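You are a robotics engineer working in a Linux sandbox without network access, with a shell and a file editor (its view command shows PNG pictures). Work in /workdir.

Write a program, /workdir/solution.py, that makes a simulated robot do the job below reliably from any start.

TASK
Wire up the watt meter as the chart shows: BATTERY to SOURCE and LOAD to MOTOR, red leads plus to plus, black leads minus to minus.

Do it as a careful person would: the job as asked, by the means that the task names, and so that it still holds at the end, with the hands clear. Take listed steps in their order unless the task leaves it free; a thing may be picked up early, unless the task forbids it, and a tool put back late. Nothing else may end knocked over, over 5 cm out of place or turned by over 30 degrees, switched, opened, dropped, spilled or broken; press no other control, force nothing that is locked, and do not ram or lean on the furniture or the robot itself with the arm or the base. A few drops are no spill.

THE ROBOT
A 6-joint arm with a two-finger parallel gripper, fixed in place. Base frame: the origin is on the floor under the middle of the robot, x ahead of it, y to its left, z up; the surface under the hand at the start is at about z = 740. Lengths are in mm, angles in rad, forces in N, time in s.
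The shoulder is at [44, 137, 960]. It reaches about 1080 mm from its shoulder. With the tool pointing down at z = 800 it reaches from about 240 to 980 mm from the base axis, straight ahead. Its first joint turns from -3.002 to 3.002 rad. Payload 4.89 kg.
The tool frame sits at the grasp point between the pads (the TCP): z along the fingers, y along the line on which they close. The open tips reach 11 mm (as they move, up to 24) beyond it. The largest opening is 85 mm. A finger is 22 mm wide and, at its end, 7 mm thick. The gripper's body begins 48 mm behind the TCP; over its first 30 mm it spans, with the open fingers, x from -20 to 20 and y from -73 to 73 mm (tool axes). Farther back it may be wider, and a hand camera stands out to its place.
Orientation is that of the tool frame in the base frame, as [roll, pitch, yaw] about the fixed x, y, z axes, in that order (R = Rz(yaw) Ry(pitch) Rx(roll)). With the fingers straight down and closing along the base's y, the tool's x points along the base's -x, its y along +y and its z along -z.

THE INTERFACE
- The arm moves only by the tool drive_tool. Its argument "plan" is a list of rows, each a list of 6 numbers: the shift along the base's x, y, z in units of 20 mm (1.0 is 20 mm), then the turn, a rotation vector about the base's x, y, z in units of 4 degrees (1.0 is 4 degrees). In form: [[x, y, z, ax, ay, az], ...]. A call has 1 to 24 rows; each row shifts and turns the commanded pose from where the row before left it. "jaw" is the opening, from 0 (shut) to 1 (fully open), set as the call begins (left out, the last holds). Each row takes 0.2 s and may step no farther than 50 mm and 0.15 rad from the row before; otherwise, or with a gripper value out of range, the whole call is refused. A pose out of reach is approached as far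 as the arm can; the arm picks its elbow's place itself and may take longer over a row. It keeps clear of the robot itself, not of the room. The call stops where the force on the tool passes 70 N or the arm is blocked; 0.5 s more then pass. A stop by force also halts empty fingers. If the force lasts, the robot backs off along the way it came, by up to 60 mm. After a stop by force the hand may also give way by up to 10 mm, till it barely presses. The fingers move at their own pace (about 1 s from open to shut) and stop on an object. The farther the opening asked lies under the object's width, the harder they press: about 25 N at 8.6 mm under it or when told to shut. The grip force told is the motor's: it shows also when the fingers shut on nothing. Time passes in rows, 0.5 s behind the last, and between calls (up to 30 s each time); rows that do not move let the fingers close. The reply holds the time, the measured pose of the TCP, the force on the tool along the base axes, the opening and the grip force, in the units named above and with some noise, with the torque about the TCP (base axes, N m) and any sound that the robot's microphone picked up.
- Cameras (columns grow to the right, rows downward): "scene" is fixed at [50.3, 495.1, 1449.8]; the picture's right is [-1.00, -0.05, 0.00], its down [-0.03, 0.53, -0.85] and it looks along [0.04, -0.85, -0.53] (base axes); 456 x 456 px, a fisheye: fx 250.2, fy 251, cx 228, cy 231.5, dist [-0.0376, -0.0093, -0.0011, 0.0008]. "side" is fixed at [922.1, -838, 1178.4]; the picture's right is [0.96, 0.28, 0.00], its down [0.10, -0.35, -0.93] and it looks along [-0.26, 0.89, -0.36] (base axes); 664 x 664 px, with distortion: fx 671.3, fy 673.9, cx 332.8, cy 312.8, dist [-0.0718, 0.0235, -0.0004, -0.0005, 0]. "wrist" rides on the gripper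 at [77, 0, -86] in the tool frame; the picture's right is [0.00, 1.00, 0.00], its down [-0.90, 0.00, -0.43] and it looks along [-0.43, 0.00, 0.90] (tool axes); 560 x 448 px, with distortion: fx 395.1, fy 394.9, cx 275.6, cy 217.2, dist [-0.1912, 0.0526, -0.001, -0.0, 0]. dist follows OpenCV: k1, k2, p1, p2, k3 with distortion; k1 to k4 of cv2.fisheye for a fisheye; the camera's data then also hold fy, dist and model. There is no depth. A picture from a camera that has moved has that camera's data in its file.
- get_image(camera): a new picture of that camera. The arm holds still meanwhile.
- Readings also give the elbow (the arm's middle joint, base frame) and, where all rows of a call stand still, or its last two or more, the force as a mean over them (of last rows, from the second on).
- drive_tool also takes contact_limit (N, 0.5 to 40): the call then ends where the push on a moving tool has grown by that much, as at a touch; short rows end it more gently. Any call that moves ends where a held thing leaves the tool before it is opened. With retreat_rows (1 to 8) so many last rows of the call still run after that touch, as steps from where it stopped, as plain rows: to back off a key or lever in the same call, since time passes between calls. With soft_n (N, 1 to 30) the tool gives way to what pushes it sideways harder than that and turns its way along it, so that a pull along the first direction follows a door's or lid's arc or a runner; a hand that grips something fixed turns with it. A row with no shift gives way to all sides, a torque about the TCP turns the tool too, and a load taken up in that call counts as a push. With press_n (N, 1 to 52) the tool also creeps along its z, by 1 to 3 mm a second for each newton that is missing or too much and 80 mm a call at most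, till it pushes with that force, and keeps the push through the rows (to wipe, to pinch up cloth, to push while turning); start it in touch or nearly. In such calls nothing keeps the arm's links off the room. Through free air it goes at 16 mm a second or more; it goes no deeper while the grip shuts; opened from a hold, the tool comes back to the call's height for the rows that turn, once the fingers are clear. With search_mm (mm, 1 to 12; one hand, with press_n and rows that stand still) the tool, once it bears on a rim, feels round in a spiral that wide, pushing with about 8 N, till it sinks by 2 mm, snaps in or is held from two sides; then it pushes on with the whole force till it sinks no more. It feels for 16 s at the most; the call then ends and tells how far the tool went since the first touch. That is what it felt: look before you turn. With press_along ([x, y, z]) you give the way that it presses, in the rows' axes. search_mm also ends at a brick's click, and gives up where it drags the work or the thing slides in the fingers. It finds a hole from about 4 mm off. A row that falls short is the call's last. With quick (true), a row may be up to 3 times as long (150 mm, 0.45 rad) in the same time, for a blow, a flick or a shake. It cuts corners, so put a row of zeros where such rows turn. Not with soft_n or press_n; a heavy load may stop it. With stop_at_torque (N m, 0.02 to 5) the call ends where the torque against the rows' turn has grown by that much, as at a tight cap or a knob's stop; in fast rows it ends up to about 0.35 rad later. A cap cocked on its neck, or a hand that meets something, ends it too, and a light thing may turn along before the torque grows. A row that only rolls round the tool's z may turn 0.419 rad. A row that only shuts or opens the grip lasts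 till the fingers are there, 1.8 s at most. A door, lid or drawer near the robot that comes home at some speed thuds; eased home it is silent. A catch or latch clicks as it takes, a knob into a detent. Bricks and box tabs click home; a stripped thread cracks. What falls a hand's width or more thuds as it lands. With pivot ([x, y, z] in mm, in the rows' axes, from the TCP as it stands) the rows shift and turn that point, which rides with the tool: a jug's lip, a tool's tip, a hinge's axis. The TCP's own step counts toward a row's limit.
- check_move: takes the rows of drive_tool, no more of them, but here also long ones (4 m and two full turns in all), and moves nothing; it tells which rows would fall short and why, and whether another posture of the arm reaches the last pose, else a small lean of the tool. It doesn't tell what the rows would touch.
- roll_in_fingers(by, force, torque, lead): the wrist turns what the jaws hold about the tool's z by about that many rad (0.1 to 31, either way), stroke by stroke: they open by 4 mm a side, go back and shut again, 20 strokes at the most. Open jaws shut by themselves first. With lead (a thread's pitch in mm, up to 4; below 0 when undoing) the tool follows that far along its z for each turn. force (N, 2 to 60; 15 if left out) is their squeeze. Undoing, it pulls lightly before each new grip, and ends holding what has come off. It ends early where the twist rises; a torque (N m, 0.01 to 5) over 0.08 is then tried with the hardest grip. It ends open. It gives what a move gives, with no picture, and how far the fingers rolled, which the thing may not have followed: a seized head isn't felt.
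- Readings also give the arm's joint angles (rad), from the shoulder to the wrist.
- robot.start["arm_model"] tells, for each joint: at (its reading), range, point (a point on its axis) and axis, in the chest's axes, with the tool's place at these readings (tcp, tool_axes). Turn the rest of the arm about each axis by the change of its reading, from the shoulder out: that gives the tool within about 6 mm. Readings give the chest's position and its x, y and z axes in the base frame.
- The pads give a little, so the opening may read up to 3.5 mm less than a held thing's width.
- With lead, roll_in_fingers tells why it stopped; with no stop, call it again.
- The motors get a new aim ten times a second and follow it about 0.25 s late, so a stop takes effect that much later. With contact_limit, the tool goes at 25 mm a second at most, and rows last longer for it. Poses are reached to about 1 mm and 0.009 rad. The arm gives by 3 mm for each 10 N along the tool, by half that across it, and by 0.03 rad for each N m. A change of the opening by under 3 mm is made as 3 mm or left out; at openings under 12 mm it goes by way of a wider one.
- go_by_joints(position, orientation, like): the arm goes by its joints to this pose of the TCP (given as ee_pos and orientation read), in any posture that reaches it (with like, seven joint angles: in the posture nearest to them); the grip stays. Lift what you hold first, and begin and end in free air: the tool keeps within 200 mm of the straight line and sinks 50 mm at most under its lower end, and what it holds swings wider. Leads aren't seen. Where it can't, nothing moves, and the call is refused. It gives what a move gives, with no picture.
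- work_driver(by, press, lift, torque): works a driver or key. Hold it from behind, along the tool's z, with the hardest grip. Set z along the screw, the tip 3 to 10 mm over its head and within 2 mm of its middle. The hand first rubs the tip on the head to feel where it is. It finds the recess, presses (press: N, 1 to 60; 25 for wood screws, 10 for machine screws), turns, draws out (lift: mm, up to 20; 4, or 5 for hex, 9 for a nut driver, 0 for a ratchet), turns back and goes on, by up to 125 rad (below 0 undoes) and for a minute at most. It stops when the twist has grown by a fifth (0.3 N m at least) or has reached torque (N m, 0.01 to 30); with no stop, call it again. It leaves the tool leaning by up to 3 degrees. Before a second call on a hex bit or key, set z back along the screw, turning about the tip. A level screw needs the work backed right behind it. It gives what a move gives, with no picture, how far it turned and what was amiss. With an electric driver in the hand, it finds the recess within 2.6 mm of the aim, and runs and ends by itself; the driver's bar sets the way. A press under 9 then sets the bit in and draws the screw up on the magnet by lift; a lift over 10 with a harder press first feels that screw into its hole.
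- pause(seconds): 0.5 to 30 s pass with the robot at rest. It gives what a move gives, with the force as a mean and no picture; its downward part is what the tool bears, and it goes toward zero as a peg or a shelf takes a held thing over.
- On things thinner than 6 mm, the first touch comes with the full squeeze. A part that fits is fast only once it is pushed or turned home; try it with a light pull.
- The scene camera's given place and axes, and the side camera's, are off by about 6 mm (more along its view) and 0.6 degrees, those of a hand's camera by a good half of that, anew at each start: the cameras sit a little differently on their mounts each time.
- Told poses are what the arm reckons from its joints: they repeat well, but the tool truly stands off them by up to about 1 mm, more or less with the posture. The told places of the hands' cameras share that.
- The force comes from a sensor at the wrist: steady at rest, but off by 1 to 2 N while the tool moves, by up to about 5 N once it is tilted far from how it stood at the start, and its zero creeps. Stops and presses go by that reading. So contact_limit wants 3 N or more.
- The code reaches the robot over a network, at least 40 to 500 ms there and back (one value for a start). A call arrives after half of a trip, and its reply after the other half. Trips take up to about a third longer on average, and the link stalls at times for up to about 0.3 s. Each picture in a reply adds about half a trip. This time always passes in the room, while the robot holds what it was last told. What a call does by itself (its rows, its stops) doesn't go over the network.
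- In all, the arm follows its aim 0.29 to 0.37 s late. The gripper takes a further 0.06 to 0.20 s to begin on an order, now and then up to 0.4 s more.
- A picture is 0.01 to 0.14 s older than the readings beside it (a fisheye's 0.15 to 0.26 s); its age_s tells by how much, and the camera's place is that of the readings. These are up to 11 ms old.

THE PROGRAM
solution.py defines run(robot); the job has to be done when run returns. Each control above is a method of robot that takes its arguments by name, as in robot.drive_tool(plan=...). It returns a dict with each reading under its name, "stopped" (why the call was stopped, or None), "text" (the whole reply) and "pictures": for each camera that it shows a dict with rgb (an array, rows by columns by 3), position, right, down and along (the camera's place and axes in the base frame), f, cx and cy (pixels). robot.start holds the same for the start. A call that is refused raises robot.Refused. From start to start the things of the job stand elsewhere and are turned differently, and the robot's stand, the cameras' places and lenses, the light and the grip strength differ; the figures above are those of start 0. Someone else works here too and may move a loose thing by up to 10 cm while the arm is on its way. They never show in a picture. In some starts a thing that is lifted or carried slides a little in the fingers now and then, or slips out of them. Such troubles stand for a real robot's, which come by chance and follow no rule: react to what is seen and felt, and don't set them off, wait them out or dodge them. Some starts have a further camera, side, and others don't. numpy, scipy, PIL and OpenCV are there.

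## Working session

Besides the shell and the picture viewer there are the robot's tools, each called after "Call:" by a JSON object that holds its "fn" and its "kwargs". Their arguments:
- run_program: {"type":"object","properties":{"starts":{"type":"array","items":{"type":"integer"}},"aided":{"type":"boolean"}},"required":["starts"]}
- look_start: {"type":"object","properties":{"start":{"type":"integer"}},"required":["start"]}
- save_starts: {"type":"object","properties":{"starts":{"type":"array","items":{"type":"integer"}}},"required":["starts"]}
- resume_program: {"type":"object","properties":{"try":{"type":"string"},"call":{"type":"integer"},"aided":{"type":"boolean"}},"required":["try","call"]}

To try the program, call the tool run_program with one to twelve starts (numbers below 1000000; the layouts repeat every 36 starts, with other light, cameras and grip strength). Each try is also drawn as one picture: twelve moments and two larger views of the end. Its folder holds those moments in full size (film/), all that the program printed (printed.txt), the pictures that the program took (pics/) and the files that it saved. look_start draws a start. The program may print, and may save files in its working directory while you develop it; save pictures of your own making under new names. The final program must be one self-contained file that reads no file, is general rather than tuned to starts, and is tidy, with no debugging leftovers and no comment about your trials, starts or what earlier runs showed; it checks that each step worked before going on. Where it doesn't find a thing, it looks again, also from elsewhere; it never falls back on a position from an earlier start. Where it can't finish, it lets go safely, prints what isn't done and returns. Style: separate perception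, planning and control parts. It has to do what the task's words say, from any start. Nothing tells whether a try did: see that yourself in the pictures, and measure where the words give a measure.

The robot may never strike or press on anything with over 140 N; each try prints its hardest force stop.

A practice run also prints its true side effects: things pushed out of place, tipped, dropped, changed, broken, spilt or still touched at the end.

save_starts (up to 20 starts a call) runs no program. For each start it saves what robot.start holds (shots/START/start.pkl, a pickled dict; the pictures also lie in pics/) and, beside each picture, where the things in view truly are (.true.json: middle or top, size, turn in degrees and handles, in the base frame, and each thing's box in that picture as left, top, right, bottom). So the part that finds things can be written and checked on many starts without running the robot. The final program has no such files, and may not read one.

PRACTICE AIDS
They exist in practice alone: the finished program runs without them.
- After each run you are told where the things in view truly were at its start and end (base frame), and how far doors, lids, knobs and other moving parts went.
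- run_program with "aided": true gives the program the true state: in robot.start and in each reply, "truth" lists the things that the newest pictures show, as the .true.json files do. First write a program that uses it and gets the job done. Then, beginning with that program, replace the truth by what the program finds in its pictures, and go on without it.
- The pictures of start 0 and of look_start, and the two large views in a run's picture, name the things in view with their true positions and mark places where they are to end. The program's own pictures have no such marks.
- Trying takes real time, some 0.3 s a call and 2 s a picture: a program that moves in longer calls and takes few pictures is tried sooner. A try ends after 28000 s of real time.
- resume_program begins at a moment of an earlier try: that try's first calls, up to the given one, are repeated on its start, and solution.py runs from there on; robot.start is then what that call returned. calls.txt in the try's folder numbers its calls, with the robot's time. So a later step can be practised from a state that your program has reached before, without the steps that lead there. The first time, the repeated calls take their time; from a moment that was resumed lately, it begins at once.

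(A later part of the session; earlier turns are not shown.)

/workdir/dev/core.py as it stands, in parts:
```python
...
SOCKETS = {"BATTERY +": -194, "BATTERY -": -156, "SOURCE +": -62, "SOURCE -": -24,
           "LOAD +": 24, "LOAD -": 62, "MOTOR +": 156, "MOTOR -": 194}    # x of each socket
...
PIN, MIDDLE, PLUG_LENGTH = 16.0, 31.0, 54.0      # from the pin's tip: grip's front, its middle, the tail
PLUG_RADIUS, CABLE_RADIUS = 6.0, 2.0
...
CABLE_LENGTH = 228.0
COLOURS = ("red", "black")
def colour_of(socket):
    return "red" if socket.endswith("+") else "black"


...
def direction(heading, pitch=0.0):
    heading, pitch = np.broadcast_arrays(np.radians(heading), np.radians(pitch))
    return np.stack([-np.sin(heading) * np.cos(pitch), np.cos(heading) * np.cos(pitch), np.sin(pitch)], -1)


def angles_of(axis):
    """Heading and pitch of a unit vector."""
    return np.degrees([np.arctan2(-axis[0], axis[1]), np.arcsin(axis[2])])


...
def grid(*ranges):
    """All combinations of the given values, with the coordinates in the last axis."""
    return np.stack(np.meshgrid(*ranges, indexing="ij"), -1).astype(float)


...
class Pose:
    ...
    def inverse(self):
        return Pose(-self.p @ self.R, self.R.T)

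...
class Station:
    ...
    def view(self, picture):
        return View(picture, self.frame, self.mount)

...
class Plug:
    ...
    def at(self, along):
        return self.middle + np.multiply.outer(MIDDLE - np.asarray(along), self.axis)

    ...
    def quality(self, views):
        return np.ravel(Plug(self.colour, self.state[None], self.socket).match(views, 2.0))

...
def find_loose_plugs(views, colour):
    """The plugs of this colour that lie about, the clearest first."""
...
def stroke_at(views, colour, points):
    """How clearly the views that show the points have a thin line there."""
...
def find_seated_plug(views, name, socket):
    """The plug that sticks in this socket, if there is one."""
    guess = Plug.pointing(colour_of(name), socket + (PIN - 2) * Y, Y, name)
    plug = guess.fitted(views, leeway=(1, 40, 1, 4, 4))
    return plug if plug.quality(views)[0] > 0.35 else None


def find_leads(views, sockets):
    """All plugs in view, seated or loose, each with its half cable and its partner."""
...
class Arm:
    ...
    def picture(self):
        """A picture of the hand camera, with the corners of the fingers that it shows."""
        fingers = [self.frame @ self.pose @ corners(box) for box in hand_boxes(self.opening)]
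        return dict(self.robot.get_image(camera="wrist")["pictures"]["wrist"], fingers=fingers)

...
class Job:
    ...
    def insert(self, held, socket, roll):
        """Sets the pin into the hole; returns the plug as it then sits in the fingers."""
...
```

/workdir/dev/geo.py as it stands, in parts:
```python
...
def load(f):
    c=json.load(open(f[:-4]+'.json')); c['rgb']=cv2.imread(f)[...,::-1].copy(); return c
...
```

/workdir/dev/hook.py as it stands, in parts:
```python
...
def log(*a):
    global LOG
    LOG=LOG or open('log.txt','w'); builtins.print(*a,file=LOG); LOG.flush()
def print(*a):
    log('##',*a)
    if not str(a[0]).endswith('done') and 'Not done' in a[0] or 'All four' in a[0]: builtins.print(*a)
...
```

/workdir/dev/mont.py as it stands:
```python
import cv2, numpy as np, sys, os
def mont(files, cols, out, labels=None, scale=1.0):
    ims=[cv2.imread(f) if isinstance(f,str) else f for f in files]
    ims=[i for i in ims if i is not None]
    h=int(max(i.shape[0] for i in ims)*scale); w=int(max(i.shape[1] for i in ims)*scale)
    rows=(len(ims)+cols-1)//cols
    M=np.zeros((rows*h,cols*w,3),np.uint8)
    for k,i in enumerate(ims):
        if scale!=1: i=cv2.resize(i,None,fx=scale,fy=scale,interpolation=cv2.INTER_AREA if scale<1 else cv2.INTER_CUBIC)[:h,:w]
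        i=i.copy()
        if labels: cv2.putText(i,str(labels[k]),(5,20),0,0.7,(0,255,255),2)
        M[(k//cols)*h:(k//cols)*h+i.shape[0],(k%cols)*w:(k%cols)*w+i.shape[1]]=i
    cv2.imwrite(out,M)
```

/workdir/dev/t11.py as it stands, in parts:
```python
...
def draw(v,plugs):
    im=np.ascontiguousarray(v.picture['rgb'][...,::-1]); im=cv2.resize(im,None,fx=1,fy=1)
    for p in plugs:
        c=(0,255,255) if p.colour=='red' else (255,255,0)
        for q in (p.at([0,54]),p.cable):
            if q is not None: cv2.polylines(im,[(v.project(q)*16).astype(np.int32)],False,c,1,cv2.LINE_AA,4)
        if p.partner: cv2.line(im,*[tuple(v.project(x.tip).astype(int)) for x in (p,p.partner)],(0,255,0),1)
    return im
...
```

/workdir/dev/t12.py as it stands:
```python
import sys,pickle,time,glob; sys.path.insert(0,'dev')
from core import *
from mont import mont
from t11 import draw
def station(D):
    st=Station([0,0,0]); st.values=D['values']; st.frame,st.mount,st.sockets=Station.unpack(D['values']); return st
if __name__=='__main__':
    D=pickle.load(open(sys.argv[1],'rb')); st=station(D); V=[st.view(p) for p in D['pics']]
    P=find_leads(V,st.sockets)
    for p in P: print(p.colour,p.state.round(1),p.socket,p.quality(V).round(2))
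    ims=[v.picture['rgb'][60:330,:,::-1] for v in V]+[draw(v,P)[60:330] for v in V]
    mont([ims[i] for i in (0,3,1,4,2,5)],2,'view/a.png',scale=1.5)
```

```bash
cd /workdir; python3 dev/ev.py 017 | cut -c1-260
```

```text
017_start18 PAIRS OK depth 17.3..19.0 | steps 16 minroom 9.7 covered 1 | grip 32 presnap [11, 18, 13, 15, 13, 14, 12, 13] maxF 19.3 wig 2 drags 2 looks 8 | short 4
       ## FAULT shallow SOURCE -
       ## FAULT drop LOAD +
       ## LOAD +: the fingers don't hold the plug alone
       ## FAULT drop SOURCE +
       ## SOURCE +: the fingers don't hold the plug alone
       ## FAULT wrong MOTOR -
       ## LOAD -: the plug has moved
       ## LOAD -: the plug has moved
       ## LOAD -: something lies under the fingers
017_start26 PAIRS OK depth 17.6..19.0 | steps 11 minroom 1.2 covered 0 | grip 35 presnap [15, 16, 14, 15, 15, 9, 20, 18] maxF 34.1 wig 15 drags 0 looks 8 | short 12
       ## FAULT drop BATTERY -
       ## BATTERY -: the fingers don't hold the plug alone
       ## FAULT wrong LOAD -
       ## FAULT wrong LOAD +
       ## FAULT drop SOURCE +
       ## SOURCE +: the fingers don't hold the plug alone
       ## SOURCE +: the plug hasn't snapped in
       ## Not done: the black lead from BATTERY - to SOURCE -.
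       ## Not done: the black lead from LOAD - to MOTOR -.
017_start27 PAIRS OK depth 16.5..17.3 | steps 11 minroom 6.7 covered 3 | grip 37 presnap [15, 15, 15, 26, 16, 14, 14, 15] maxF 26.1 wig 6 drags 2 looks 10 | short 0
       ## FAULT wrong SOURCE -
       ## FAULT shallow SOURCE +
       ## FAULT wrong MOTOR +
       ## FAULT wrong LOAD +
017_start31 PAIRS OK depth 18.7..20.4 | steps 13 minroom 1.3 covered 1 | grip 36 presnap [14, 15, 15, 16, 15, 12, 14, 14, 13] maxF 22.5 wig 2 drags 1 looks 10 | short 0
       ## FAULT shallow LOAD -
       ## FAULT wrong SOURCE -
       ## FAULT drop LOAD +
       ## LOAD +: the fingers don't hold the plug alone
       ## FAULT shallow LOAD +
017_start32 BAD depth 8.0..19.2 | steps 10 minroom 2.7 covered 1 | grip 29 presnap [15, 14, 14, 14, 13, 15, 9] maxF 14.9 wig 0 drags 1 looks 8 | short 6
       ## FAULT drop SOURCE +
       ## SOURCE +: the fingers don't hold the plug alone
       ## FAULT wrong BATTERY +
       ## FAULT drop SOURCE -
       ## SOURCE -: the fingers don't hold the plug alone
       ## FAULT wrong SOURCE -
       ## Not done: the red lead from BATTERY + to SOURCE +.
017_start33 PAIRS OK depth 15.8..17.2 | steps 15 minroom -4.8 covered 4 | grip 37 presnap [13, 14, 32, 13, 17, 14, 16, 12] maxF 31.6 wig 8 drags 5 looks 8 | short 0
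       ## FAULT wrong LOAD -
       ## MOTOR -: something lies under the fingers
       ## FAULT wrong SOURCE -
       ## FAULT wrong LOAD +
       ## FAULT drop MOTOR -
       ## MOTOR -: the fingers don't hold the plug alone
017_start34 PAIRS OK depth 17.2..17.3 | steps 17 minroom 0.9 covered 3 | grip 39 presnap [15, 16, 16, 21, 14, 11, 14, 15] maxF 20.6 wig 6 drags 5 looks 11 | short 0
       ## FAULT shallow LOAD -
       ## FAULT shallow LOAD -
       ## FAULT drop SOURCE +
       ## SOURCE +: the fingers don't hold the plug alone
       ## FAULT drop SOURCE +
       ## SOURCE +: the fingers don't hold the plug alone
017_start35 PAIRS OK depth 16.6..18.3 | steps 13 minroom 5.7 covered 1 | grip 37 presnap [13, 14, 16, 16, 16, 15, 7, 14] maxF 18.1 wig 5 drags 2 looks 9 | short 10
       ## FAULT wrong LOAD +
       ## FAULT drop BATTERY +
       ## BATTERY +: the fingers don't hold the plug alone
       ## FAULT drop BATTERY -
       ## BATTERY -: the fingers don't hold the plug alone
       ## FAULT shallow LOAD -
```

```bash
cd /workdir; for s in 26 32; do echo == $s; grep -E '^(##|STEP|SURVEY)' runs/017_start$s/log.txt | cut -c1-260 | tail -22; done
```

```text
== 26
STEP b[  85.2 -115.5    4.8  -76.    -0.6] -> BATTERY - (33, 24, 0, 0.0) cost -8.0 room 9.9 covered False call 212
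## BATTERY -: done
SURVEY 9 call 241 cpu 2.1 8 plugs; seated [('L+', 16.0, 0.68), ('M+', 17.0, 0.55), ('B-', 16.0, 0.57), ('S-', 16.2, 0.79), ('L-', 16.0, 0.78), ('M-', 16.5, 0.64)] unpaired 4
SURVEY 10 call 247 cpu 4.1 8 plugs; seated [('L+', 16.0, 0.72), ('M+', 16.5, 0.61), ('B-', 16.3, 0.53), ('S-', 16.2, 0.74), ('L-', 16.0, 0.73), ('M-', 16.5, 0.57)] unpaired 4
STEP r[  25.8 -103.     6.5  -52.     0. ] -> SOURCE + (30, 24, 3, 0.0) cost 6.5 room 2.8 covered False call 248
## SOURCE +: done
SURVEY 11 call 281 cpu 1.6 8 plugs; seated [('S+', 13.5, 0.63), ('L+', 16.0, 0.68), ('M+', 16.5, 0.53), ('B-', 16.2, 0.58), ('S-', 16.0, 0.75), ('L-', 15.8, 0.79), ('M-', 16.0, 0.66)] unpaired 4
SURVEY 12 call 287 cpu 3.7 8 plugs; seated [('S+', 13.5, 0.69), ('L+', 16.0, 0.72), ('M+', 16.5, 0.6), ('B-', 16.3, 0.54), ('S-', 16.0, 0.72), ('L-', 15.8, 0.74), ('M-', 16.0, 0.58)] unpaired 4
STEP r[-103.9  -59.9   16.    82.6  -28.1] -> BATTERY + (37, 24, -3, 0.0) cost -0.3 room 1.2 covered False call 288
## BATTERY +: done
SURVEY 13 call 317 cpu 1.6 8 plugs; seated [('B+', 15.3, 0.61), ('S+', 13.2, 0.63), ('L+', 15.8, 0.67), ('M+', 16.7, 0.54), ('B-', 16.3, 0.59), ('S-', 16.0, 0.76), ('L-', 15.8, 0.77), ('M-', 16.0, 0.66)] unpaired 4
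SURVEY 14 call 323 cpu 3.8 8 plugs; seated [('B+', 15.3, 0.68), ('S+', 13.2, 0.69), ('L+', 15.8, 0.7), ('M+', 16.8, 0.6), ('B-', 16.0, 0.55), ('S-', 16.0, 0.72), ('L-', 15.5, 0.73), ('M-', 16.0, 0.58)] unpaired 4
STEP r[-62.  -17.8  38.1   0.    0. ]SOURCE + -> SOURCE + (33.0, 20, 0.0, 0) cost -8.7 room 14.5 covered False call 324
## SOURCE +: the plug hasn't snapped in
SURVEY 15 call 358 cpu 1.6 8 plugs; seated [('B+', 14.8, 0.62), ('S+', 16.0, 0.66), ('L+', 16.0, 0.67), ('M+', 16.5, 0.53), ('B-', 16.0, 0.62), ('S-', 15.7, 0.73), ('L-', 15.8, 0.8), ('M-', 16.0, 0.64)] unpaired 4
SURVEY 16 call 364 cpu 4.0 8 plugs; seated [('B+', 14.8, 0.67), ('S+', 16.5, 0.72), ('L+', 15.8, 0.72), ('M+', 16.2, 0.6), ('B-', 16.0, 0.53), ('S-', 15.7, 0.71), ('L-', 15.5, 0.75), ('M-', 16.0, 0.57)] unpaired 4
SURVEY 17 call 370 cpu 1.9 8 plugs; seated [('B+', 15.3, 0.63), ('S+', 16.0, 0.63), ('L+', 16.0, 0.67), ('M+', 17.5, 0.54), ('B-', 15.8, 0.61), ('S-', 16.0, 0.7), ('L-', 15.8, 0.79), ('M-', 16.3, 0.7)] unpaired 4
SURVEY 18 call 376 cpu 4.2 8 plugs; seated [('B+', 15.0, 0.68), ('S+', 16.2, 0.71), ('L+', 16.0, 0.71), ('M+', 16.3, 0.58), ('B-', 15.8, 0.54), ('S-', 15.5, 0.68), ('L-', 15.7, 0.74), ('M-', 16.5, 0.67)] unpaired 4
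SURVEY 19 call 382 cpu 1.6 8 plugs; seated [('B+', 14.8, 0.64), ('S+', 16.2, 0.68), ('L+', 16.0, 0.68), ('M+', 15.5, 0.52), ('B-', 15.7, 0.61), ('S-', 15.7, 0.72), ('L-', 16.0, 0.81), ('M-', 15.8, 0.64)] unpaired 4
SURVEY 20 call 388 cpu 4.5 8 plugs; seated [('B+', 15.0, 0.71), ('S+', 16.5, 0.73), ('L+', 16.0, 0.73), ('M+', 15.5, 0.58), ('B-', 15.8, 0.56), ('S-', 15.7, 0.68), ('L-', 15.8, 0.78), ('M-', 15.8, 0.56)] unpaired 4
## Not done: the black lead from BATTERY - to SOURCE -.
## Not done: the black lead from LOAD - to MOTOR -.
== 32
SURVEY 6 call 150 cpu 1.8 8 plugs; seated [('B+', 16.3, 0.55), ('B-', 16.5, 0.68), ('S-', 16.2, 0.74)] unpaired 0
STEP r[ 91.7 -79.5   7.   12.6  -1.2] -> MOTOR + (33, 24, 0, 0.0) cost 4.3 room 26.4 covered False call 151
## MOTOR +: done
SURVEY 7 call 180 cpu 1.8 8 plugs; seated [('B+', 16.5, 0.56), ('M+', 16.0, 0.76), ('B-', 16.5, 0.71), ('S-', 16.2, 0.75)] unpaired 0
STEP r[ 37.6 -89.9   6.8  50.8  -3.1] -> LOAD + (33, 24, 0, 0.0) cost -8.0 room 58.1 covered False call 181
## LOAD +: done
SURVEY 8 call 209 cpu 1.9 8 plugs; seated [('B+', 16.3, 0.56), ('L+', 15.3, 0.74), ('M+', 16.2, 0.77), ('B-', 16.5, 0.7), ('S-', 16.2, 0.74)] unpaired 0
STEP b[ 140.4 -119.7    6.   -10.1    0. ] -> LOAD - (37, 24, 3, 0.0) cost 6.4 room 2.7 covered False call 210
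## LOAD -: done
SURVEY 9 call 239 cpu 1.6 8 plugs; seated [('B+', 16.8, 0.55), ('L+', 15.8, 0.72), ('M+', 16.2, 0.78), ('B-', 16.2, 0.68), ('S-', 16.2, 0.74), ('L-', 16.5, 0.77)] unpaired 0
STEP b[ 192.4 -122.2    5.5  -69.9    0. ] -> MOTOR - (33, 24, 0, 0.0) cost -8.0 room 23.2 covered False call 240
## MOTOR -: done
SURVEY 10 call 272 cpu 1.7 8 plugs; seated [('B+', 16.8, 0.55), ('L+', 15.5, 0.73), ('M+', 16.0, 0.77), ('B-', 16.7, 0.7), ('S-', 16.2, 0.74), ('L-', 16.5, 0.78), ('M-', 16.2, 0.75)] unpaired 0
STEP r[-204.6  -29.     7.5  -36.     5.6] -> DRAG [-54.7   5.7  -0. ] (75, 20, 0.0, 0.0) cost 10.2 room 10.0 covered True call 273
## dragging a red plug clear: done
SURVEY 11 call 287 cpu 1.9 7 plugs; seated [('B+', 16.0, 0.69), ('L+', 15.5, 0.73), ('M+', 16.0, 0.77), ('B-', 16.2, 0.7), ('S-', 16.2, 0.73), ('L-', 16.3, 0.78), ('M-', 16.2, 0.74)] unpaired 1
SURVEY 12 call 293 cpu 3.8 7 plugs; seated [('B+', 16.0, 0.74), ('L+', 15.8, 0.77), ('M+', 15.7, 0.79), ('B-', 16.2, 0.69), ('S-', 16.2, 0.72), ('L-', 16.3, 0.73), ('M-', 16.0, 0.73)] unpaired 1
SURVEY 13 call 299 cpu 1.6 7 plugs; seated [('B+', 16.3, 0.71), ('L+', 15.3, 0.7), ('M+', 16.0, 0.79), ('B-', 16.2, 0.69), ('S-', 16.0, 0.74), ('L-', 16.5, 0.75), ('M-', 16.5, 0.72)] unpaired 1
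SURVEY 14 call 305 cpu 4.2 7 plugs; seated [('B+', 16.0, 0.75), ('L+', 16.0, 0.74), ('M+', 16.0, 0.76), ('B-', 16.5, 0.69), ('S-', 16.2, 0.71), ('L-', 16.3, 0.72), ('M-', 16.5, 0.72)] unpaired 1
SURVEY 15 call 311 cpu 1.4 7 plugs; seated [('B+', 16.3, 0.7), ('L+', 15.5, 0.73), ('M+', 16.2, 0.75), ('B-', 16.2, 0.68), ('S-', 16.0, 0.72), ('L-', 16.5, 0.79), ('M-', 16.0, 0.76)] unpaired 1
SURVEY 16 call 317 cpu 4.1 7 plugs; seated [('B+', 16.3, 0.76), ('L+', 15.5, 0.77), ('M+', 16.0, 0.77), ('B-', 16.2, 0.68), ('S-', 16.2, 0.7), ('L-', 16.3, 0.75), ('M-', 16.0, 0.76)] unpaired 1
## Not done: the red lead from BATTERY + to SOURCE +.
```

```bash
cd /workdir; cat dev/t17.py dev/t12.py; python3 dev/t17.py -260 260 runs/017_start26/s20.pkl runs/017_start32/s16.pkl
```

```text
import sys,pickle,time,glob; sys.path.insert(0,'dev')
from core import *
from t12 import station
from t11 import draw
from mont import mont
np.set_printoptions(suppress=True,precision=1,linewidth=200)
# usage: x0 x1 files...   (rectified crop of the view nearest to the middle)
x0,x1=map(float,sys.argv[1:3]); ims=[]
for f in sys.argv[3:]:
    D=pickle.load(open(f,'rb')); st=station(D); V=[st.view(p) for p in D['pics']]; P=find_leads(V,st.sockets)
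    v=min(V[:3],key=lambda v:abs(v.pose.p[0]-(x0+x1)/2))
    G=grid(np.arange(30,-230,-0.6),np.arange(x0,x1,0.6),[15])[:,:,0][...,[1,0,2]]
    im=np.ascontiguousarray(v.sample(np.asarray(v.picture['rgb'],np.float32),G).astype(np.uint8)[...,::-1])
    def px(q):
        c=v.pose.p; q=c+(q-c)*((15-c[2])/(q[...,2:]-c[2])); return np.stack([(q[...,0]-x0)/0.6,(30-q[...,1])/0.6],-1)
    for p in P:
        for q in px(p.at([0,16,43,54])): cv2.circle(im,tuple(q.round().astype(int)),2,(0,255,0),-1)
        for q in px(p.cable): cv2.circle(im,tuple(q.round().astype(int)),1,(255,255,0),-1)
    cv2.putText(im,f[-14:-4],(5,425),0,0.5,(255,0,0),1); ims.append(im)
    if D['truth']:
        T=[st.frame.inverse@t['centre'] for t in D['truth'] if 'plug' in t['name']]
        print(f[-14:-4],len(P),[(p.socket[0]+p.socket[-1],round(float(p.tip[1]),1),round(float(min(T,key=lambda t:np.linalg.norm(t-p.middle))[1]+28),1)) for p in P if p.socket])
mont(ims,max(1,min(len(ims),int(1700/((x1-x0)/0.6)))),'view/a.png')
import sys,pickle,time,glob; sys.path.insert(0,'dev')
from core import *
from mont import mont
from t11 import draw
def station(D):
    st=Station([0,0,0]); st.values=D['values']; st.frame,st.mount,st.sockets=Station.unpack(D['values']); return st
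if __name__=='__main__':
    D=pickle.load(open(sys.argv[1],'rb')); st=station(D); V=[st.view(p) for p in D['pics']]
    P=find_leads(V,st.sockets)
    for p in P: print(p.colour,p.state.round(1),p.socket,p.quality(V).round(2))
    ims=[v.picture['rgb'][60:330,:,::-1] for v in V]+[draw(v,P)[60:330] for v in V]
    mont([ims[i] for i in (0,3,1,4,2,5)],2,'view/a.png',scale=1.5)
tart26/s20 8 [('B+', 15.0, 17.6), ('S+', 16.5, 19.0), ('L+', 16.0, 19.0), ('M+', 15.5, 19.0), ('B-', 15.8, 19.0), ('S-', 15.7, 19.0), ('L-', 15.8, 18.3), ('M-', 15.8, 19.0)]
tart32/s16 7 [('B+', 16.3, 19.2), ('L+', 15.5, 18.2), ('M+', 16.0, 18.0), ('B-', 16.2, 19.1), ('S-', 16.2, 18.9), ('L-', 16.3, 18.8), ('M-', 16.0, 17.9)]
```

View /workdir/view/a.png

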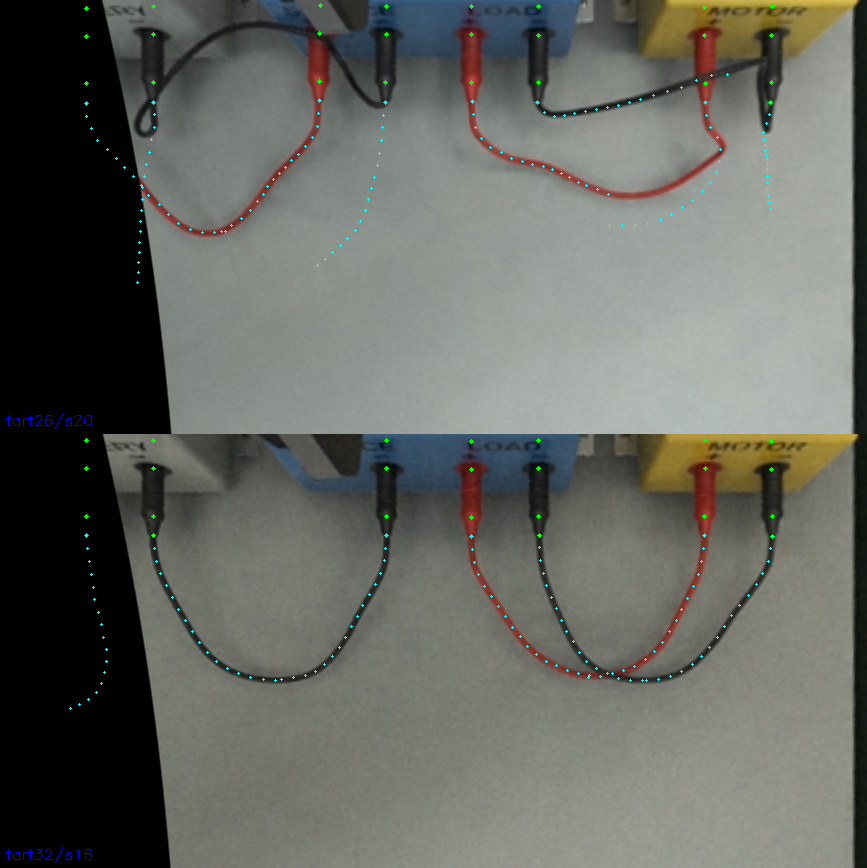

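```bash
cd /workdir; cat > dev/t19.py <<'E'
import sys,pickle; sys.path.insert(0,'dev')
from core import *
from t12 import station
from t11 import draw
from mont import mont
D=pickle.load(open(sys.argv[1],'rb')); st=station(D); V=[st.view(p) for p in D['pics']]
P=find_leads(V,st.sockets)
for p in P: print(p.colour,p.state.round(1),p.socket,p.quality(V).round(2),P.index(p.partner) if p.partner else None)
mont([draw(v,P) for v in V],3,'view/a.png')
E
python3 dev/t19.py runs/017_start32/s16.pkl
```

```text
red [-194.   -14.7   38.     0.     0. ] BATTERY + [ 0.8 -0. ] None
red [ 24.  -15.5  38.3   0.   -0.6] LOAD + [0.8 0. ] 2
red [156.  -15.   38.3  -0.6  -0.6] MOTOR + [ 0.8 -0. ] 1
black [-156.   -14.8   38.2    0.     0. ] BATTERY - [ 0.7 -0. ] 4
black [-24.  -14.8  38.2   0.   -0.6] SOURCE - [0.7 0. ] 3
black [ 62.  -14.7  38.3   0.6  -0.6] LOAD - [0.8 0. ] 6
black [194.  -15.   38.    0.   -0.6] MOTOR - [0.8 0. ] 5
```

View /workdir/view/a.png

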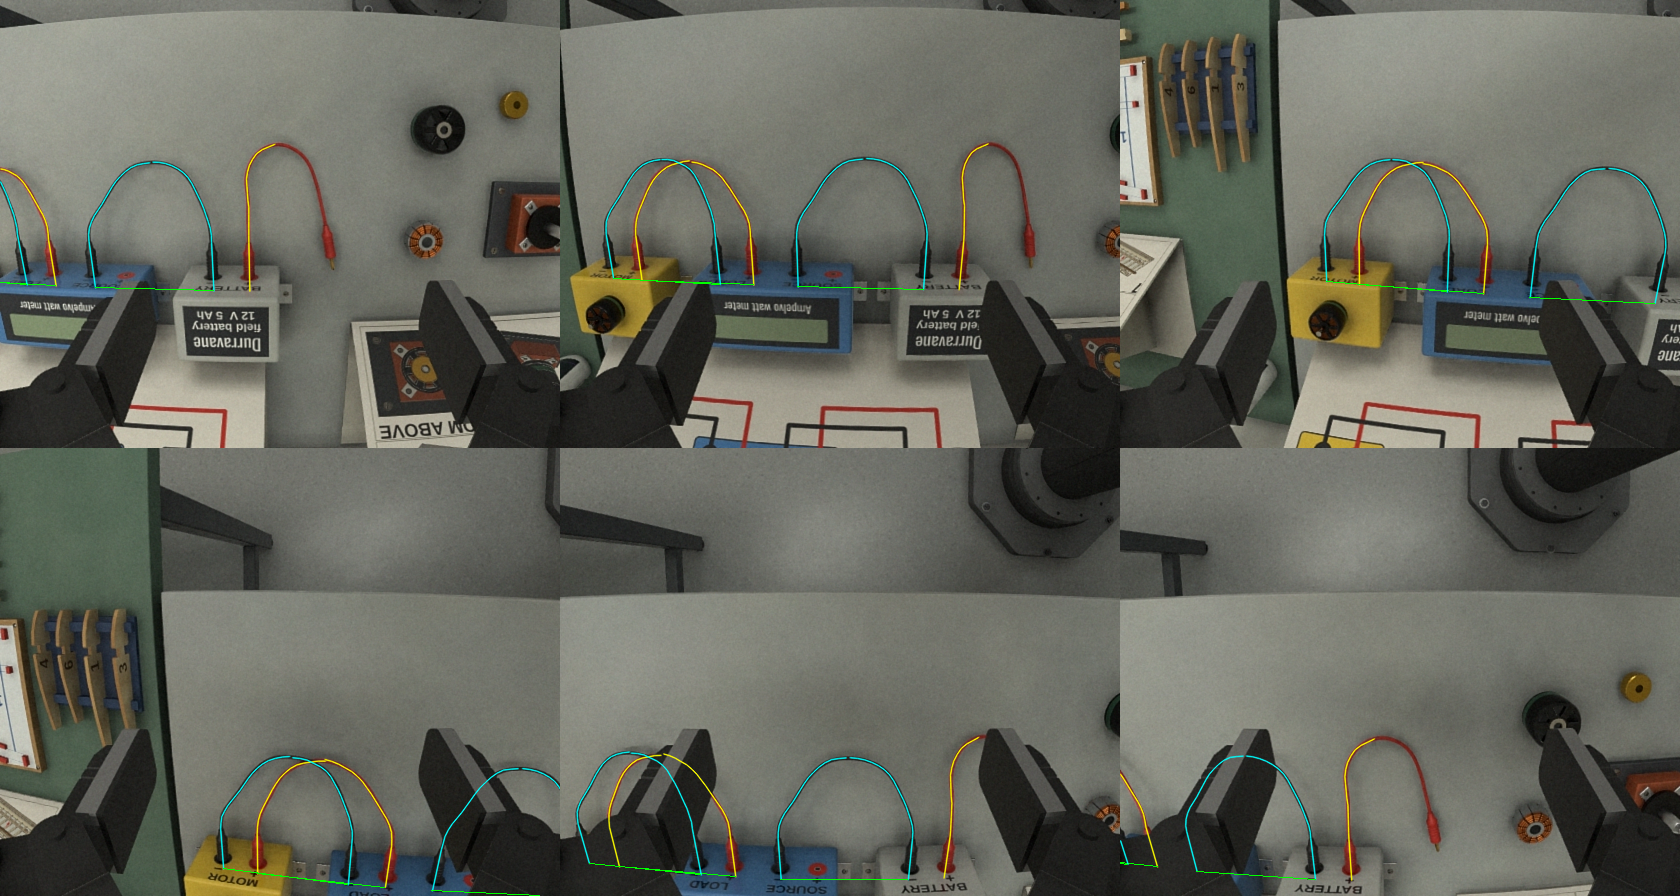

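```bash
cd /workdir; python3 dev/t17.py -260 260 runs/017_start26/s11.pkl runs/017_start26/s13.pkl runs/017_start26/s15.pkl; awk '/^STEP r\[  25.8/{f=1} f{print} /^SURVEY 11/{exit}' runs/017_start26/log.txt | cut -c1-200; awk '/^STEP r\[-62.  -17.8/{f=1} f{print} /^SURVEY 15/{exit}' runs/017_start26/log.txt | cut -c1-200
```

```text
tart26/s11 8 [('S+', 13.5, 16.1), ('L+', 16.0, 19.0), ('M+', 16.5, 19.0), ('B-', 16.2, 19.0), ('S-', 16.0, 19.0), ('L-', 15.8, 18.3), ('M-', 16.0, 19.0)]
tart26/s13 8 [('B+', 15.3, 17.6), ('S+', 13.2, 16.1), ('L+', 15.8, 19.0), ('M+', 16.7, 19.0), ('B-', 16.3, 19.0), ('S-', 16.0, 19.0), ('L-', 15.8, 18.3), ('M-', 16.0, 19.0)]
tart26/s15 8 [('B+', 14.8, 17.6), ('S+', 16.0, 19.0), ('L+', 16.0, 19.0), ('M+', 16.5, 19.0), ('B-', 16.0, 19.0), ('S-', 15.7, 19.0), ('L-', 15.8, 18.3), ('M-', 16.0, 19.0)]
STEP r[  25.8 -103.     6.5  -52.     0. ] -> SOURCE + (30, 24, 3, 0.0) cost 6.5 room 2.8 covered False call 248
   c249 t 527.9 [  15.9 -113.9   90.5] F [-1.  -0.3 -0.1] w 23.5 0.0 {'jaw': 0.2823529411764706}  
   c251 t 529.8 [  18.8 -112.1   80.2] F [-0.7 -0.1 -0.3] w 23.5 0.1   
   c252 t 533.0 [  25.3 -107.4   34.8] F [-0.3 -0.4 -0.4] w 23.5 0.1 {'contact_limit': 5}  
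   c253 t 535.9 [  26.3 -106.1   25.1] F [-0.6  0.1  0.2] w 23.5 0.0 {'contact_limit': 3} stopped in row 10: F changed by as much as was asked; the commanded pose now lies on the r 
   c254 t 537.4 [  26.3 -106.    25.4] F [-1.1  0.4  0.8] w 11.9 35.0 {'jaw': 0.0}  
   c255 t 538.8 [  26.  -106.    27.7] F [-0.5 -0.1 -0.2] w 11.9 34.6 {'contact_limit': 8}  
   c257 t 542.4 [  26.3 -105.9   79. ] F [-0.5 -0.4 -0.6] w 11.9 35.3 {'contact_limit': 8}  
   c258 t 547.1 [-61.8 -90.8  79.4] F [-0.1 -0.1 -0.8] w 11.9 35.0 {'contact_limit': 8}  
   c259 t 549.2 [-62.3 -92.2  56.9] F [-0.4 -0.1 -0.6] w 11.9 34.9 {'contact_limit': 8}  
   held 7 tip [  0.7  32.7 -19.5] expected [ -0.   33.2 -19.4] angles [0.6 1.3]
   c261 t 553.0 [-62.8 -40.1  57.7] F [-0.6 -1.1 -0.7] w 11.9 34.5 {'contact_limit': 8}  
   c262 t 556.8 [-62.5 -27.1  57.5] F [ 0.5 -6.2 -2.7] w 11.9 35.4 {'contact_limit': 12}  
   c263 t 558.2 [-62.7 -25.   57.4] F [ 1.4 -4.5 -2.7] w 11.9 34.8   
   c264 t 559.6 [-62.5 -23.   57.3] F [ 1.1 -4.9 -2.2] w 11.9 35.0   
   c265 t 561.0 [-62.5 -22.1  57.4] F [ 0.6 -7.9 -2.2] w 11.9 35.1   
   c266 t 562.3 [-62.3 -21.3  57.5] F [ -1.1 -10.9  -1.6] w 11.9 34.5   
   c267 t 563.7 [-62.4 -20.5  57.6] F [ -1.1 -15.1  -1.3] w 11.9 34.8   
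   c268 t 565.1 [-62.7 -18.4  57.6] F [  0.1 -15.2  -1.7] w 11.9 35.4   
   c269 t 566.4 [-62.7 -17.8  57.7] F [ -0.4 -20.5  -0.6] w 11.9 34.9   
   WIGGLE
   c270 t 568.0 [-62.4 -18.4  56.3] F [ -1.1 -20.1  -1.9] w 11.9 34.9   snap
   c271 t 569.2 [-62.6 -18.8  55.9] F [ 2.5 -1.4 -3.7] w 11.9 35.3   
## SOURCE +: done
   c272 t 571.2 [-63.5 -18.9  55.8] F [-3.1 -0.8 -0.8] w 22.1 0.0 {'jaw': 0.25882352941176473}  
   c273 t 574.6 [-63.3 -30.5 102.2] F [ 0.7 -2.1 -4.6] w 22.1 0.5 {'contact_limit': 8} stopped in row 13: F changed by as much as was asked; the commanded pose now lies on the r 
   c274 t 576.0 [-63.3 -29.8 101.9] F [ 1.8 -3.2 -5.2] w 16.0 1.3 {'jaw': 0.18823529411764706}  
   c275 t 577.9 [-63.9 -33.4 121. ] F [-0.4  0.2 -0.8] w 16.0 0.0 {'contact_limit': 20}  
SURVEY 11 call 281 cpu 1.6 8 plugs; seated [('S+', 13.5, 0.63), ('L+', 16.0, 0.68), ('M+', 16.5, 0.53), ('B-', 16.2, 0.58), ('S-', 16.0, 0.75), ('L-', 15.8, 0.79), ('M-', 16.0, 0.66)] unpaired 4
STEP r[-62.  -17.8  38.1   0.    0. ]SOURCE + -> SOURCE + (33.0, 20, 0.0, 0) cost -8.7 room 14.5 covered False call 324
   c325 t 671.0 [-62.3 -34.6 120.8] F [-0.3  0.  -0.4] w 20.1 0.0 {'jaw': 0.23529411764705882}  
   c326 t 672.4 [-62.1 -32.1 112.5] F [-0.3  0.1 -0.4] w 20.1 0.0   
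   c327 t 675.5 [-61.5 -25.4  67.1] F [-0.6  0.   0.4] w 20.1 0.3 {'contact_limit': 5}  
   c328 t 678.7 [-62.4 -23.3  56.6] F [ 0.4 -0.5  1.4] w 20.1 0.7 {'contact_limit': 3}  
   c329 t 680.9 [-61.6 -24.4  55.1] F [ 4.7 -3.  -2.8] w 11.6 34.4 {'jaw': 0.0}  
   c330 t 682.3 [-61.5 -24.4  55.2] F [ 4.4 -8.1 -1.4] w 11.6 34.9   
   c331 t 683.7 [-61.1 -23.4  55.1] F [  2.5 -11.3  -1.7] w 11.6 34.8   
   c332 t 685.0 [-61.3 -22.3  55.3] F [  3.3 -14.4  -1.5] w 11.6 34.0   
   c333 t 686.4 [-61.2 -22.2  54.9] F [  2.4 -18.8  -1.6] w 11.6 35.1   
   WIGGLE
   c334 t 688.0 [-61.5 -22.7  53.5] F [  1.6 -21.1  -1.8] w 11.6 34.9   
   WIGGLE
   c335 t 690.2 [-61.5 -20.8  54.8] F [  1.6 -20.5  -3.7] w 11.2 34.7   
   WIGGLE
   c336 t 691.8 [-61.7 -21.8  54. ] F [  2.8 -18.5  -3.8] w 11.2 34.7   
   WIGGLE
   c337 t 693.1 [-60.9 -21.5  54.2] F [  0.5 -20.2  -2.4] w 11.2 34.9   
   WIGGLE
   c338 t 694.9 [-62.6 -21.8  53.9] F [  1.7 -20.9  -0.3] w 11.9 34.5   
   WIGGLE
   c339 t 696.3 [-62.  -21.8  53.9] F [  0.3 -20.2  -0.3] w 11.2 34.5   
   c340 t 697.7 [-62.  -21.8  54. ] F [  1.7 -25.3  -0.3] w 11.6 35.0   
   c341 t 699.0 [-61.8 -21.2  54. ] F [  2.  -30.1  -0.3] w 11.6 34.4   
   c342 t 700.4 [-61.8 -20.   53.3] F [  0.9 -30.9  -0.6] w 11.6 35.5   
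   c343 t 701.8 [-62.1 -18.6  53.4] F [  0.4 -34.1  -0.8] w 11.9 34.7   
   WIGGLE
   c344 t 703.4 [-62.3 -18.5  52.4] F [  2.9 -31.9  -0.6] w 11.9 34.5   
   WIGGLE
   c345 t 705.5 [-62.1 -16.8  53.5] F [  0.1 -28.9  -0.2] w 11.6 34.9   
   WIGGLE
   c346 t 707.1 [-62.3 -17.2  52.5] F [  1.  -29.7  -0.5] w 11.9 34.5   
   WIGGLE
   c347 t 708.5 [-61.8 -17.1  52.5] F [  2.1 -29.1  -0.2] w 11.6 35.4   
   WIGGLE
   c348 t 710.3 [-62.8 -17.2  52.4] F [  0.7 -29.8  -0.3] w 11.9 35.0   
   WIGGLE
   c349 t 711.7 [-62.3 -17.   52.5] F [  2.2 -29.3  -0.1] w 11.6 34.9   
   c350 t 712.8 [-62.3 -17.4  52.3] F [ 4.1 -3.5 -3.2] w 11.9 33.8   
## SOURCE +: the plug hasn't snapped in
   c351 t 714.8 [-62.1 -17.5  52.6] F [ 0.1 -0.8  0.3] w 21.8 0.1 {'jaw': 0.25882352941176473}  
   c352 t 718.6 [-63.5 -26.  119.7] F [-0.5  0.2 -0.8] w 21.8 0.1 {'contact_limit': 8}  
SURVEY 15 call 358 cpu 1.6 8 plugs; seated [('B+', 14.8, 0.62), ('S+', 16.0, 0.66), ('L+', 16.0, 0.67), ('M+', 16.5, 0.53), ('B-', 16.0, 0.62), ('S-', 15.7, 0.73), ('L-', 15.8, 0.8), ('M-', 16.0, 0.64
```

```bash
cd /workdir; cat > dev/snap.py <<'E'
import re,glob,sys,numpy as np
rows=[]
for f in sorted(glob.glob('runs/01[4-9]_*/log.txt')+glob.glob('runs/02*/log.txt')):
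    L=open(f).read().split('\n'); tip=None
    for i,l in enumerate(L):
        m=re.search(r'held \d+ tip \[ *([-\d.]+) +([-\d.]+)',l)
        if m: tip=float(m.group(2))
        if l.rstrip().endswith('snap'):
            def g(l):
                m=re.search(r't [\d.]+ \[ *([-\d.]+) +([-\d.]+) +([-\d.]+) *\] F \[ *([-\d.]+) +([-\d.]+)',l); return (float(m.group(2))+tip,-float(m.group(5))) if m else None
            wig='WIGGLE' in L[i-1]
            a=g(L[i-2] if wig else L[i-1]); b=g(l); c=g(L[i+1])
            if a and b and c: rows.append((*a,*b,*c,wig))
R=np.array(rows,float); np.set_printoptions(suppress=True,precision=1,linewidth=200)
print(len(R))
for w in (0,1):
    S=R[R[:,6]==w]; print('wig',w,len(S)); print(np.percentile(S[:,:6],[0,5,25,50,75,95,100],axis=0))
print(R[np.argsort(R[:,4])[:15]])
E
python3 dev/snap.py
```

```text
272
wig 0 255
[[ 9.8  5.9 12.5  6.5 12.4 -2.4]
 [10.6 11.  14.5  7.4 14.4 -0.1]
 [11.4 13.1 15.1  8.2 15.   1.2]
 [11.8 14.1 15.6  8.9 15.6  2. ]
 [12.4 14.9 16.2 10.1 16.2  3.2]
 [13.9 16.4 17.  12.3 17.   4.4]
 [16.5 31.6 18.6 23.8 18.6  5.6]]
wig 1 17
[[ 7.2  5.8 12.3  6.4 12.2  0.1]
 [ 8.2  6.7 13.1  6.6 13.   0.6]
 [10.7 15.6 14.3  7.4 14.   1.3]
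 [11.7 18.3 15.7  8.3 15.7  1.6]
 [12.9 20.  16.4  9.4 16.3  3. ]
 [15.3 21.3 18.6 12.8 18.5  3.9]
 [17.  21.9 20.8 20.1 20.7  4.3]]
[[11.8  5.8 12.3  8.3 12.2  1.4  1. ]
 [10.7  8.7 12.5  9.2 12.4  5.6  0. ]
 [12.8  6.9 13.3  6.9 13.2  0.1  1. ]
 [11.7 16.4 13.4 16.3 13.3  5.   0. ]
 [ 7.2 19.2 13.6  7.4 13.5  0.7  1. ]
 [ 9.9 13.2 13.7  9.2 13.6  1.2  0. ]
 [10.4 13.4 13.8  8.2 13.7  1.3  0. ]
 [12.4 13.  13.9 15.1 13.7  3.7  0. ]
 [ 9.8 15.1 13.8  9.9 13.8  1.1  0. ]
 [ 9.9 20.6 14.  15.4 13.8  5.   0. ]
 [11.9 15.8 14.  15.4 13.8  4.3  0. ]
 [14.9 20.5 14.3 20.1 13.9  1.4  1. ]
 [ 9.9 14.9 14.1  9.6 13.9  3.6  0. ]
 [ 8.5 18.2 14.1  8.5 14.   1.1  1. ]
 [10.9 13.5 14.5  8.4 14.4 -0.5  0. ]]
```

```bash
cd /workdir; cat > dev/t20.py <<'E'
import sys,pickle,time; sys.path.insert(0,'dev')
import core
from core import *
from t12 import station
from t11 import draw
from mont import mont
np.set_printoptions(suppress=True,precision=2,linewidth=200)
def trace(views, plug, steps=16, beam=150, H=range(-32,33,4), Pt=range(-14,15,7), w=(45,40), zc=400):
    bends = grid(H,Pt).reshape(-1, 2)
    step = CABLE_LENGTH / 2 / steps
    paths, angles, scores = plug.at([PLUG_LENGTH])[None], angles_of(-plug.axis)[None], np.zeros(1)
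    for _ in range(steps):
        parent = np.repeat(np.arange(len(paths)), len(bends))
        bend = np.tile(bends, (len(paths), 1))
        start, angles = paths[parent, -1], angles[parent] + bend
        end = start + step * direction(*angles.T)
        angles[end[:, 2] < CABLE_RADIUS, 1] = 0
        end[:, 2] = np.maximum(end[:, 2], CABLE_RADIUS)
        scores = (scores[parent] + stroke_at(views, plug.colour, np.stack([(start + end) / 2, end])).mean(0)
                  - ((bend / w) ** 2).sum(1) - end[:, 2] / zc)
        order = np.argsort(-scores)[:8 * beam]
        cells = np.c_[end[order] / (1.5, 1.5, 3), angles[order, 0] / 10].round()
        keep = order[np.sort(np.unique(cells, axis=0, return_index=True)[1])[:beam]]
        paths, angles, scores = np.hstack([paths[parent[keep]], end[keep, None]]), angles[keep], scores[keep]
    return paths[0]
if __name__=='__main__':
  ims=[]
  for f in sys.argv[1:]:
    D=pickle.load(open(f,'rb')); st=station(D); V=[st.view(p) for p in D['pics']][:3]
    for colour in COLOURS:
        plugs = [find_seated_plug(V, name, st.sockets[name]) for name in SOCKETS if colour_of(name) == colour]
        plugs = [plug for plug in plugs if plug] + find_loose_plugs(V, colour)
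        for p in plugs:
            c=trace(V,p); s=stroke_at(V,colour,c)
            print(colour,p.state,p.socket,p.quality(V),'support %.2f 2nd %.2f'%(s.mean(),s[8:].mean()),c[-1])
    ims+=[v.picture['rgb'][60:330,:,::-1] for v in V]
  mont(ims,3,'view/a.png')
E
python3 dev/t20.py runs/016_start23/s11.pkl runs/017_start26/s19.pkl
```

```text
red [-194.04  -14.76   38.05    0.     -0.62] BATTERY + [0.62 0.  ] support 0.90 2nd 0.91 [-133.06 -116.34    2.  ]
red [-62.5  -15.71  38.23  -1.25  -0.62] SOURCE + [0.69 0.  ] support 0.92 2nd 0.91 [-129.68 -117.49   13.84]
red [155.79 -14.73  37.98   0.     0.  ] MOTOR + [ 0.74 -0.1 ] support 0.90 2nd 0.91 [  76.63 -108.29   14.69]
red [ 20.6  -31.68   6.5  -13.25  -2.5 ] None [0.94 0.77] support 0.84 2nd 0.93 [  81.06 -107.67   16.8 ]
black [-156.08  -14.99   38.3     0.62    0.  ] BATTERY - [0.71 0.  ] support 0.75 2nd 0.73 [-80.53 -97.97   2.  ]
black [ 61.76 -15.26  37.98  -0.62  -0.62] LOAD - [0.79 0.  ] support 0.81 2nd 0.75 [ 121.98 -117.18   12.74]
black [193.76 -15.75  37.72  -0.62   0.  ] MOTOR - [0.75 0.  ] support 0.84 2nd 0.83 [ 127.67 -116.56    7.67]
black [  2.94 -52.56  10.25  19.38  -3.75] None [0.55 0.83] support 0.11 2nd 0.02 [  33.81 -184.8     2.  ]
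red [-193.92  -16.22   38.      0.      0.  ] BATTERY + [0.64 0.  ] support 0.90 2nd 0.92 [-128.28 -107.58    5.99]
red [-61.99 -14.78  38.09  -0.62  -0.62] SOURCE + [0.68 0.  ] support 0.92 2nd 0.92 [-130.74 -107.33    2.  ]
red [ 23.99 -14.99  38.01   0.62   0.  ] LOAD + [0.68 0.  ] support 0.92 2nd 0.93 [108.42 -84.68   2.  ]
red [155.98 -15.5   37.96   0.62  -0.62] MOTOR + [0.52 0.  ] support 0.42 2nd 0.17 [223.3  -35.78   2.  ]
black [-155.94  -15.24   38.01    0.     -1.25] BATTERY - [0.61 0.  ] support 0.15 2nd 0.02 [-168.7  -146.81   11.02]
black [-24.5  -15.28  38.06  -0.62   0.62] SOURCE - [0.72 0.  ] support 0.06 2nd 0.02 [ -25.9  -143.57    2.  ]
black [ 61.73 -14.99  37.75  -0.62   1.25] LOAD - [0.81 0.  ] support 0.79 2nd 0.71 [131.27 -52.88 118.61]
black [193.65 -15.24  37.94  -1.25   0.62] MOTOR - [0.64 0.  ] support 0.15 2nd 0.02 [ 169.03 -140.1     2.  ]
```

View /workdir/view/a.png

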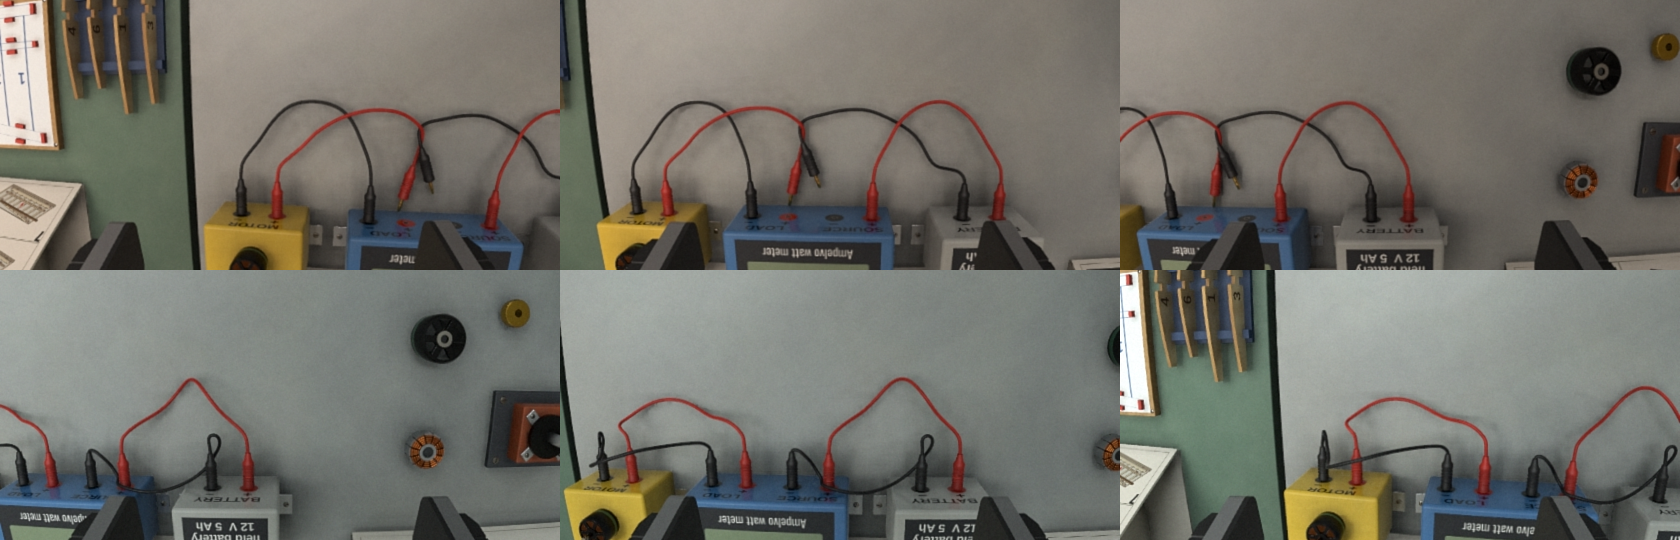

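```bash
cd /workdir; mkdir -p dev/cache; cat > dev/mkcache.py <<'E'
import sys,pickle,glob,os; sys.path.insert(0,'dev')
os.environ['OMP_NUM_THREADS']='1'
from core import *
cv2.setNumThreads(1)
from t12 import station
k=int(sys.argv[1])
fs=sorted(glob.glob('runs/01[4-7]_*/s[0-9]*.pkl'))
for f in fs[k::2]:
    o='dev/cache/'+f[5:].replace('/','_')
    if os.path.exists(o): continue
    D=pickle.load(open(f,'rb')); st=station(D); V=[st.view(p) for p in D['pics']]
    T=[(t['name'].split()[0],st.frame.inverse@t['centre']) for t in D['truth'] if 'plug' in t['name']]
    out=[]
    for colour in COLOURS:
        plugs = [find_seated_plug(V, name, st.sockets[name]) for name in SOCKETS if colour_of(name) == colour]
        plugs = [plug for plug in plugs if plug] + find_loose_plugs(V, colour)
        for p in plugs:
            d=[np.linalg.norm(t-p.at(26)) if c==colour else 999 for c,t in T]
            out.append((colour,p.state,p.socket,p.quality(V),int(np.argmin(d)) if min(d)<10 else None))
    pickle.dump(dict(f=f,plugs=out,n=len(T)),open(o,'wb'))
E
ls runs/01[4-7]_*/s[0-9]*.pkl | wc -l; (OMP_NUM_THREADS=1 OPENBLAS_NUM_THREADS=1 python3 dev/mkcache.py 0 & OMP_NUM_THREADS=1 OPENBLAS_NUM_THREADS=1 python3 dev/mkcache.py 1; wait); ls dev/cache | wc -l
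```

```text
430
430
```

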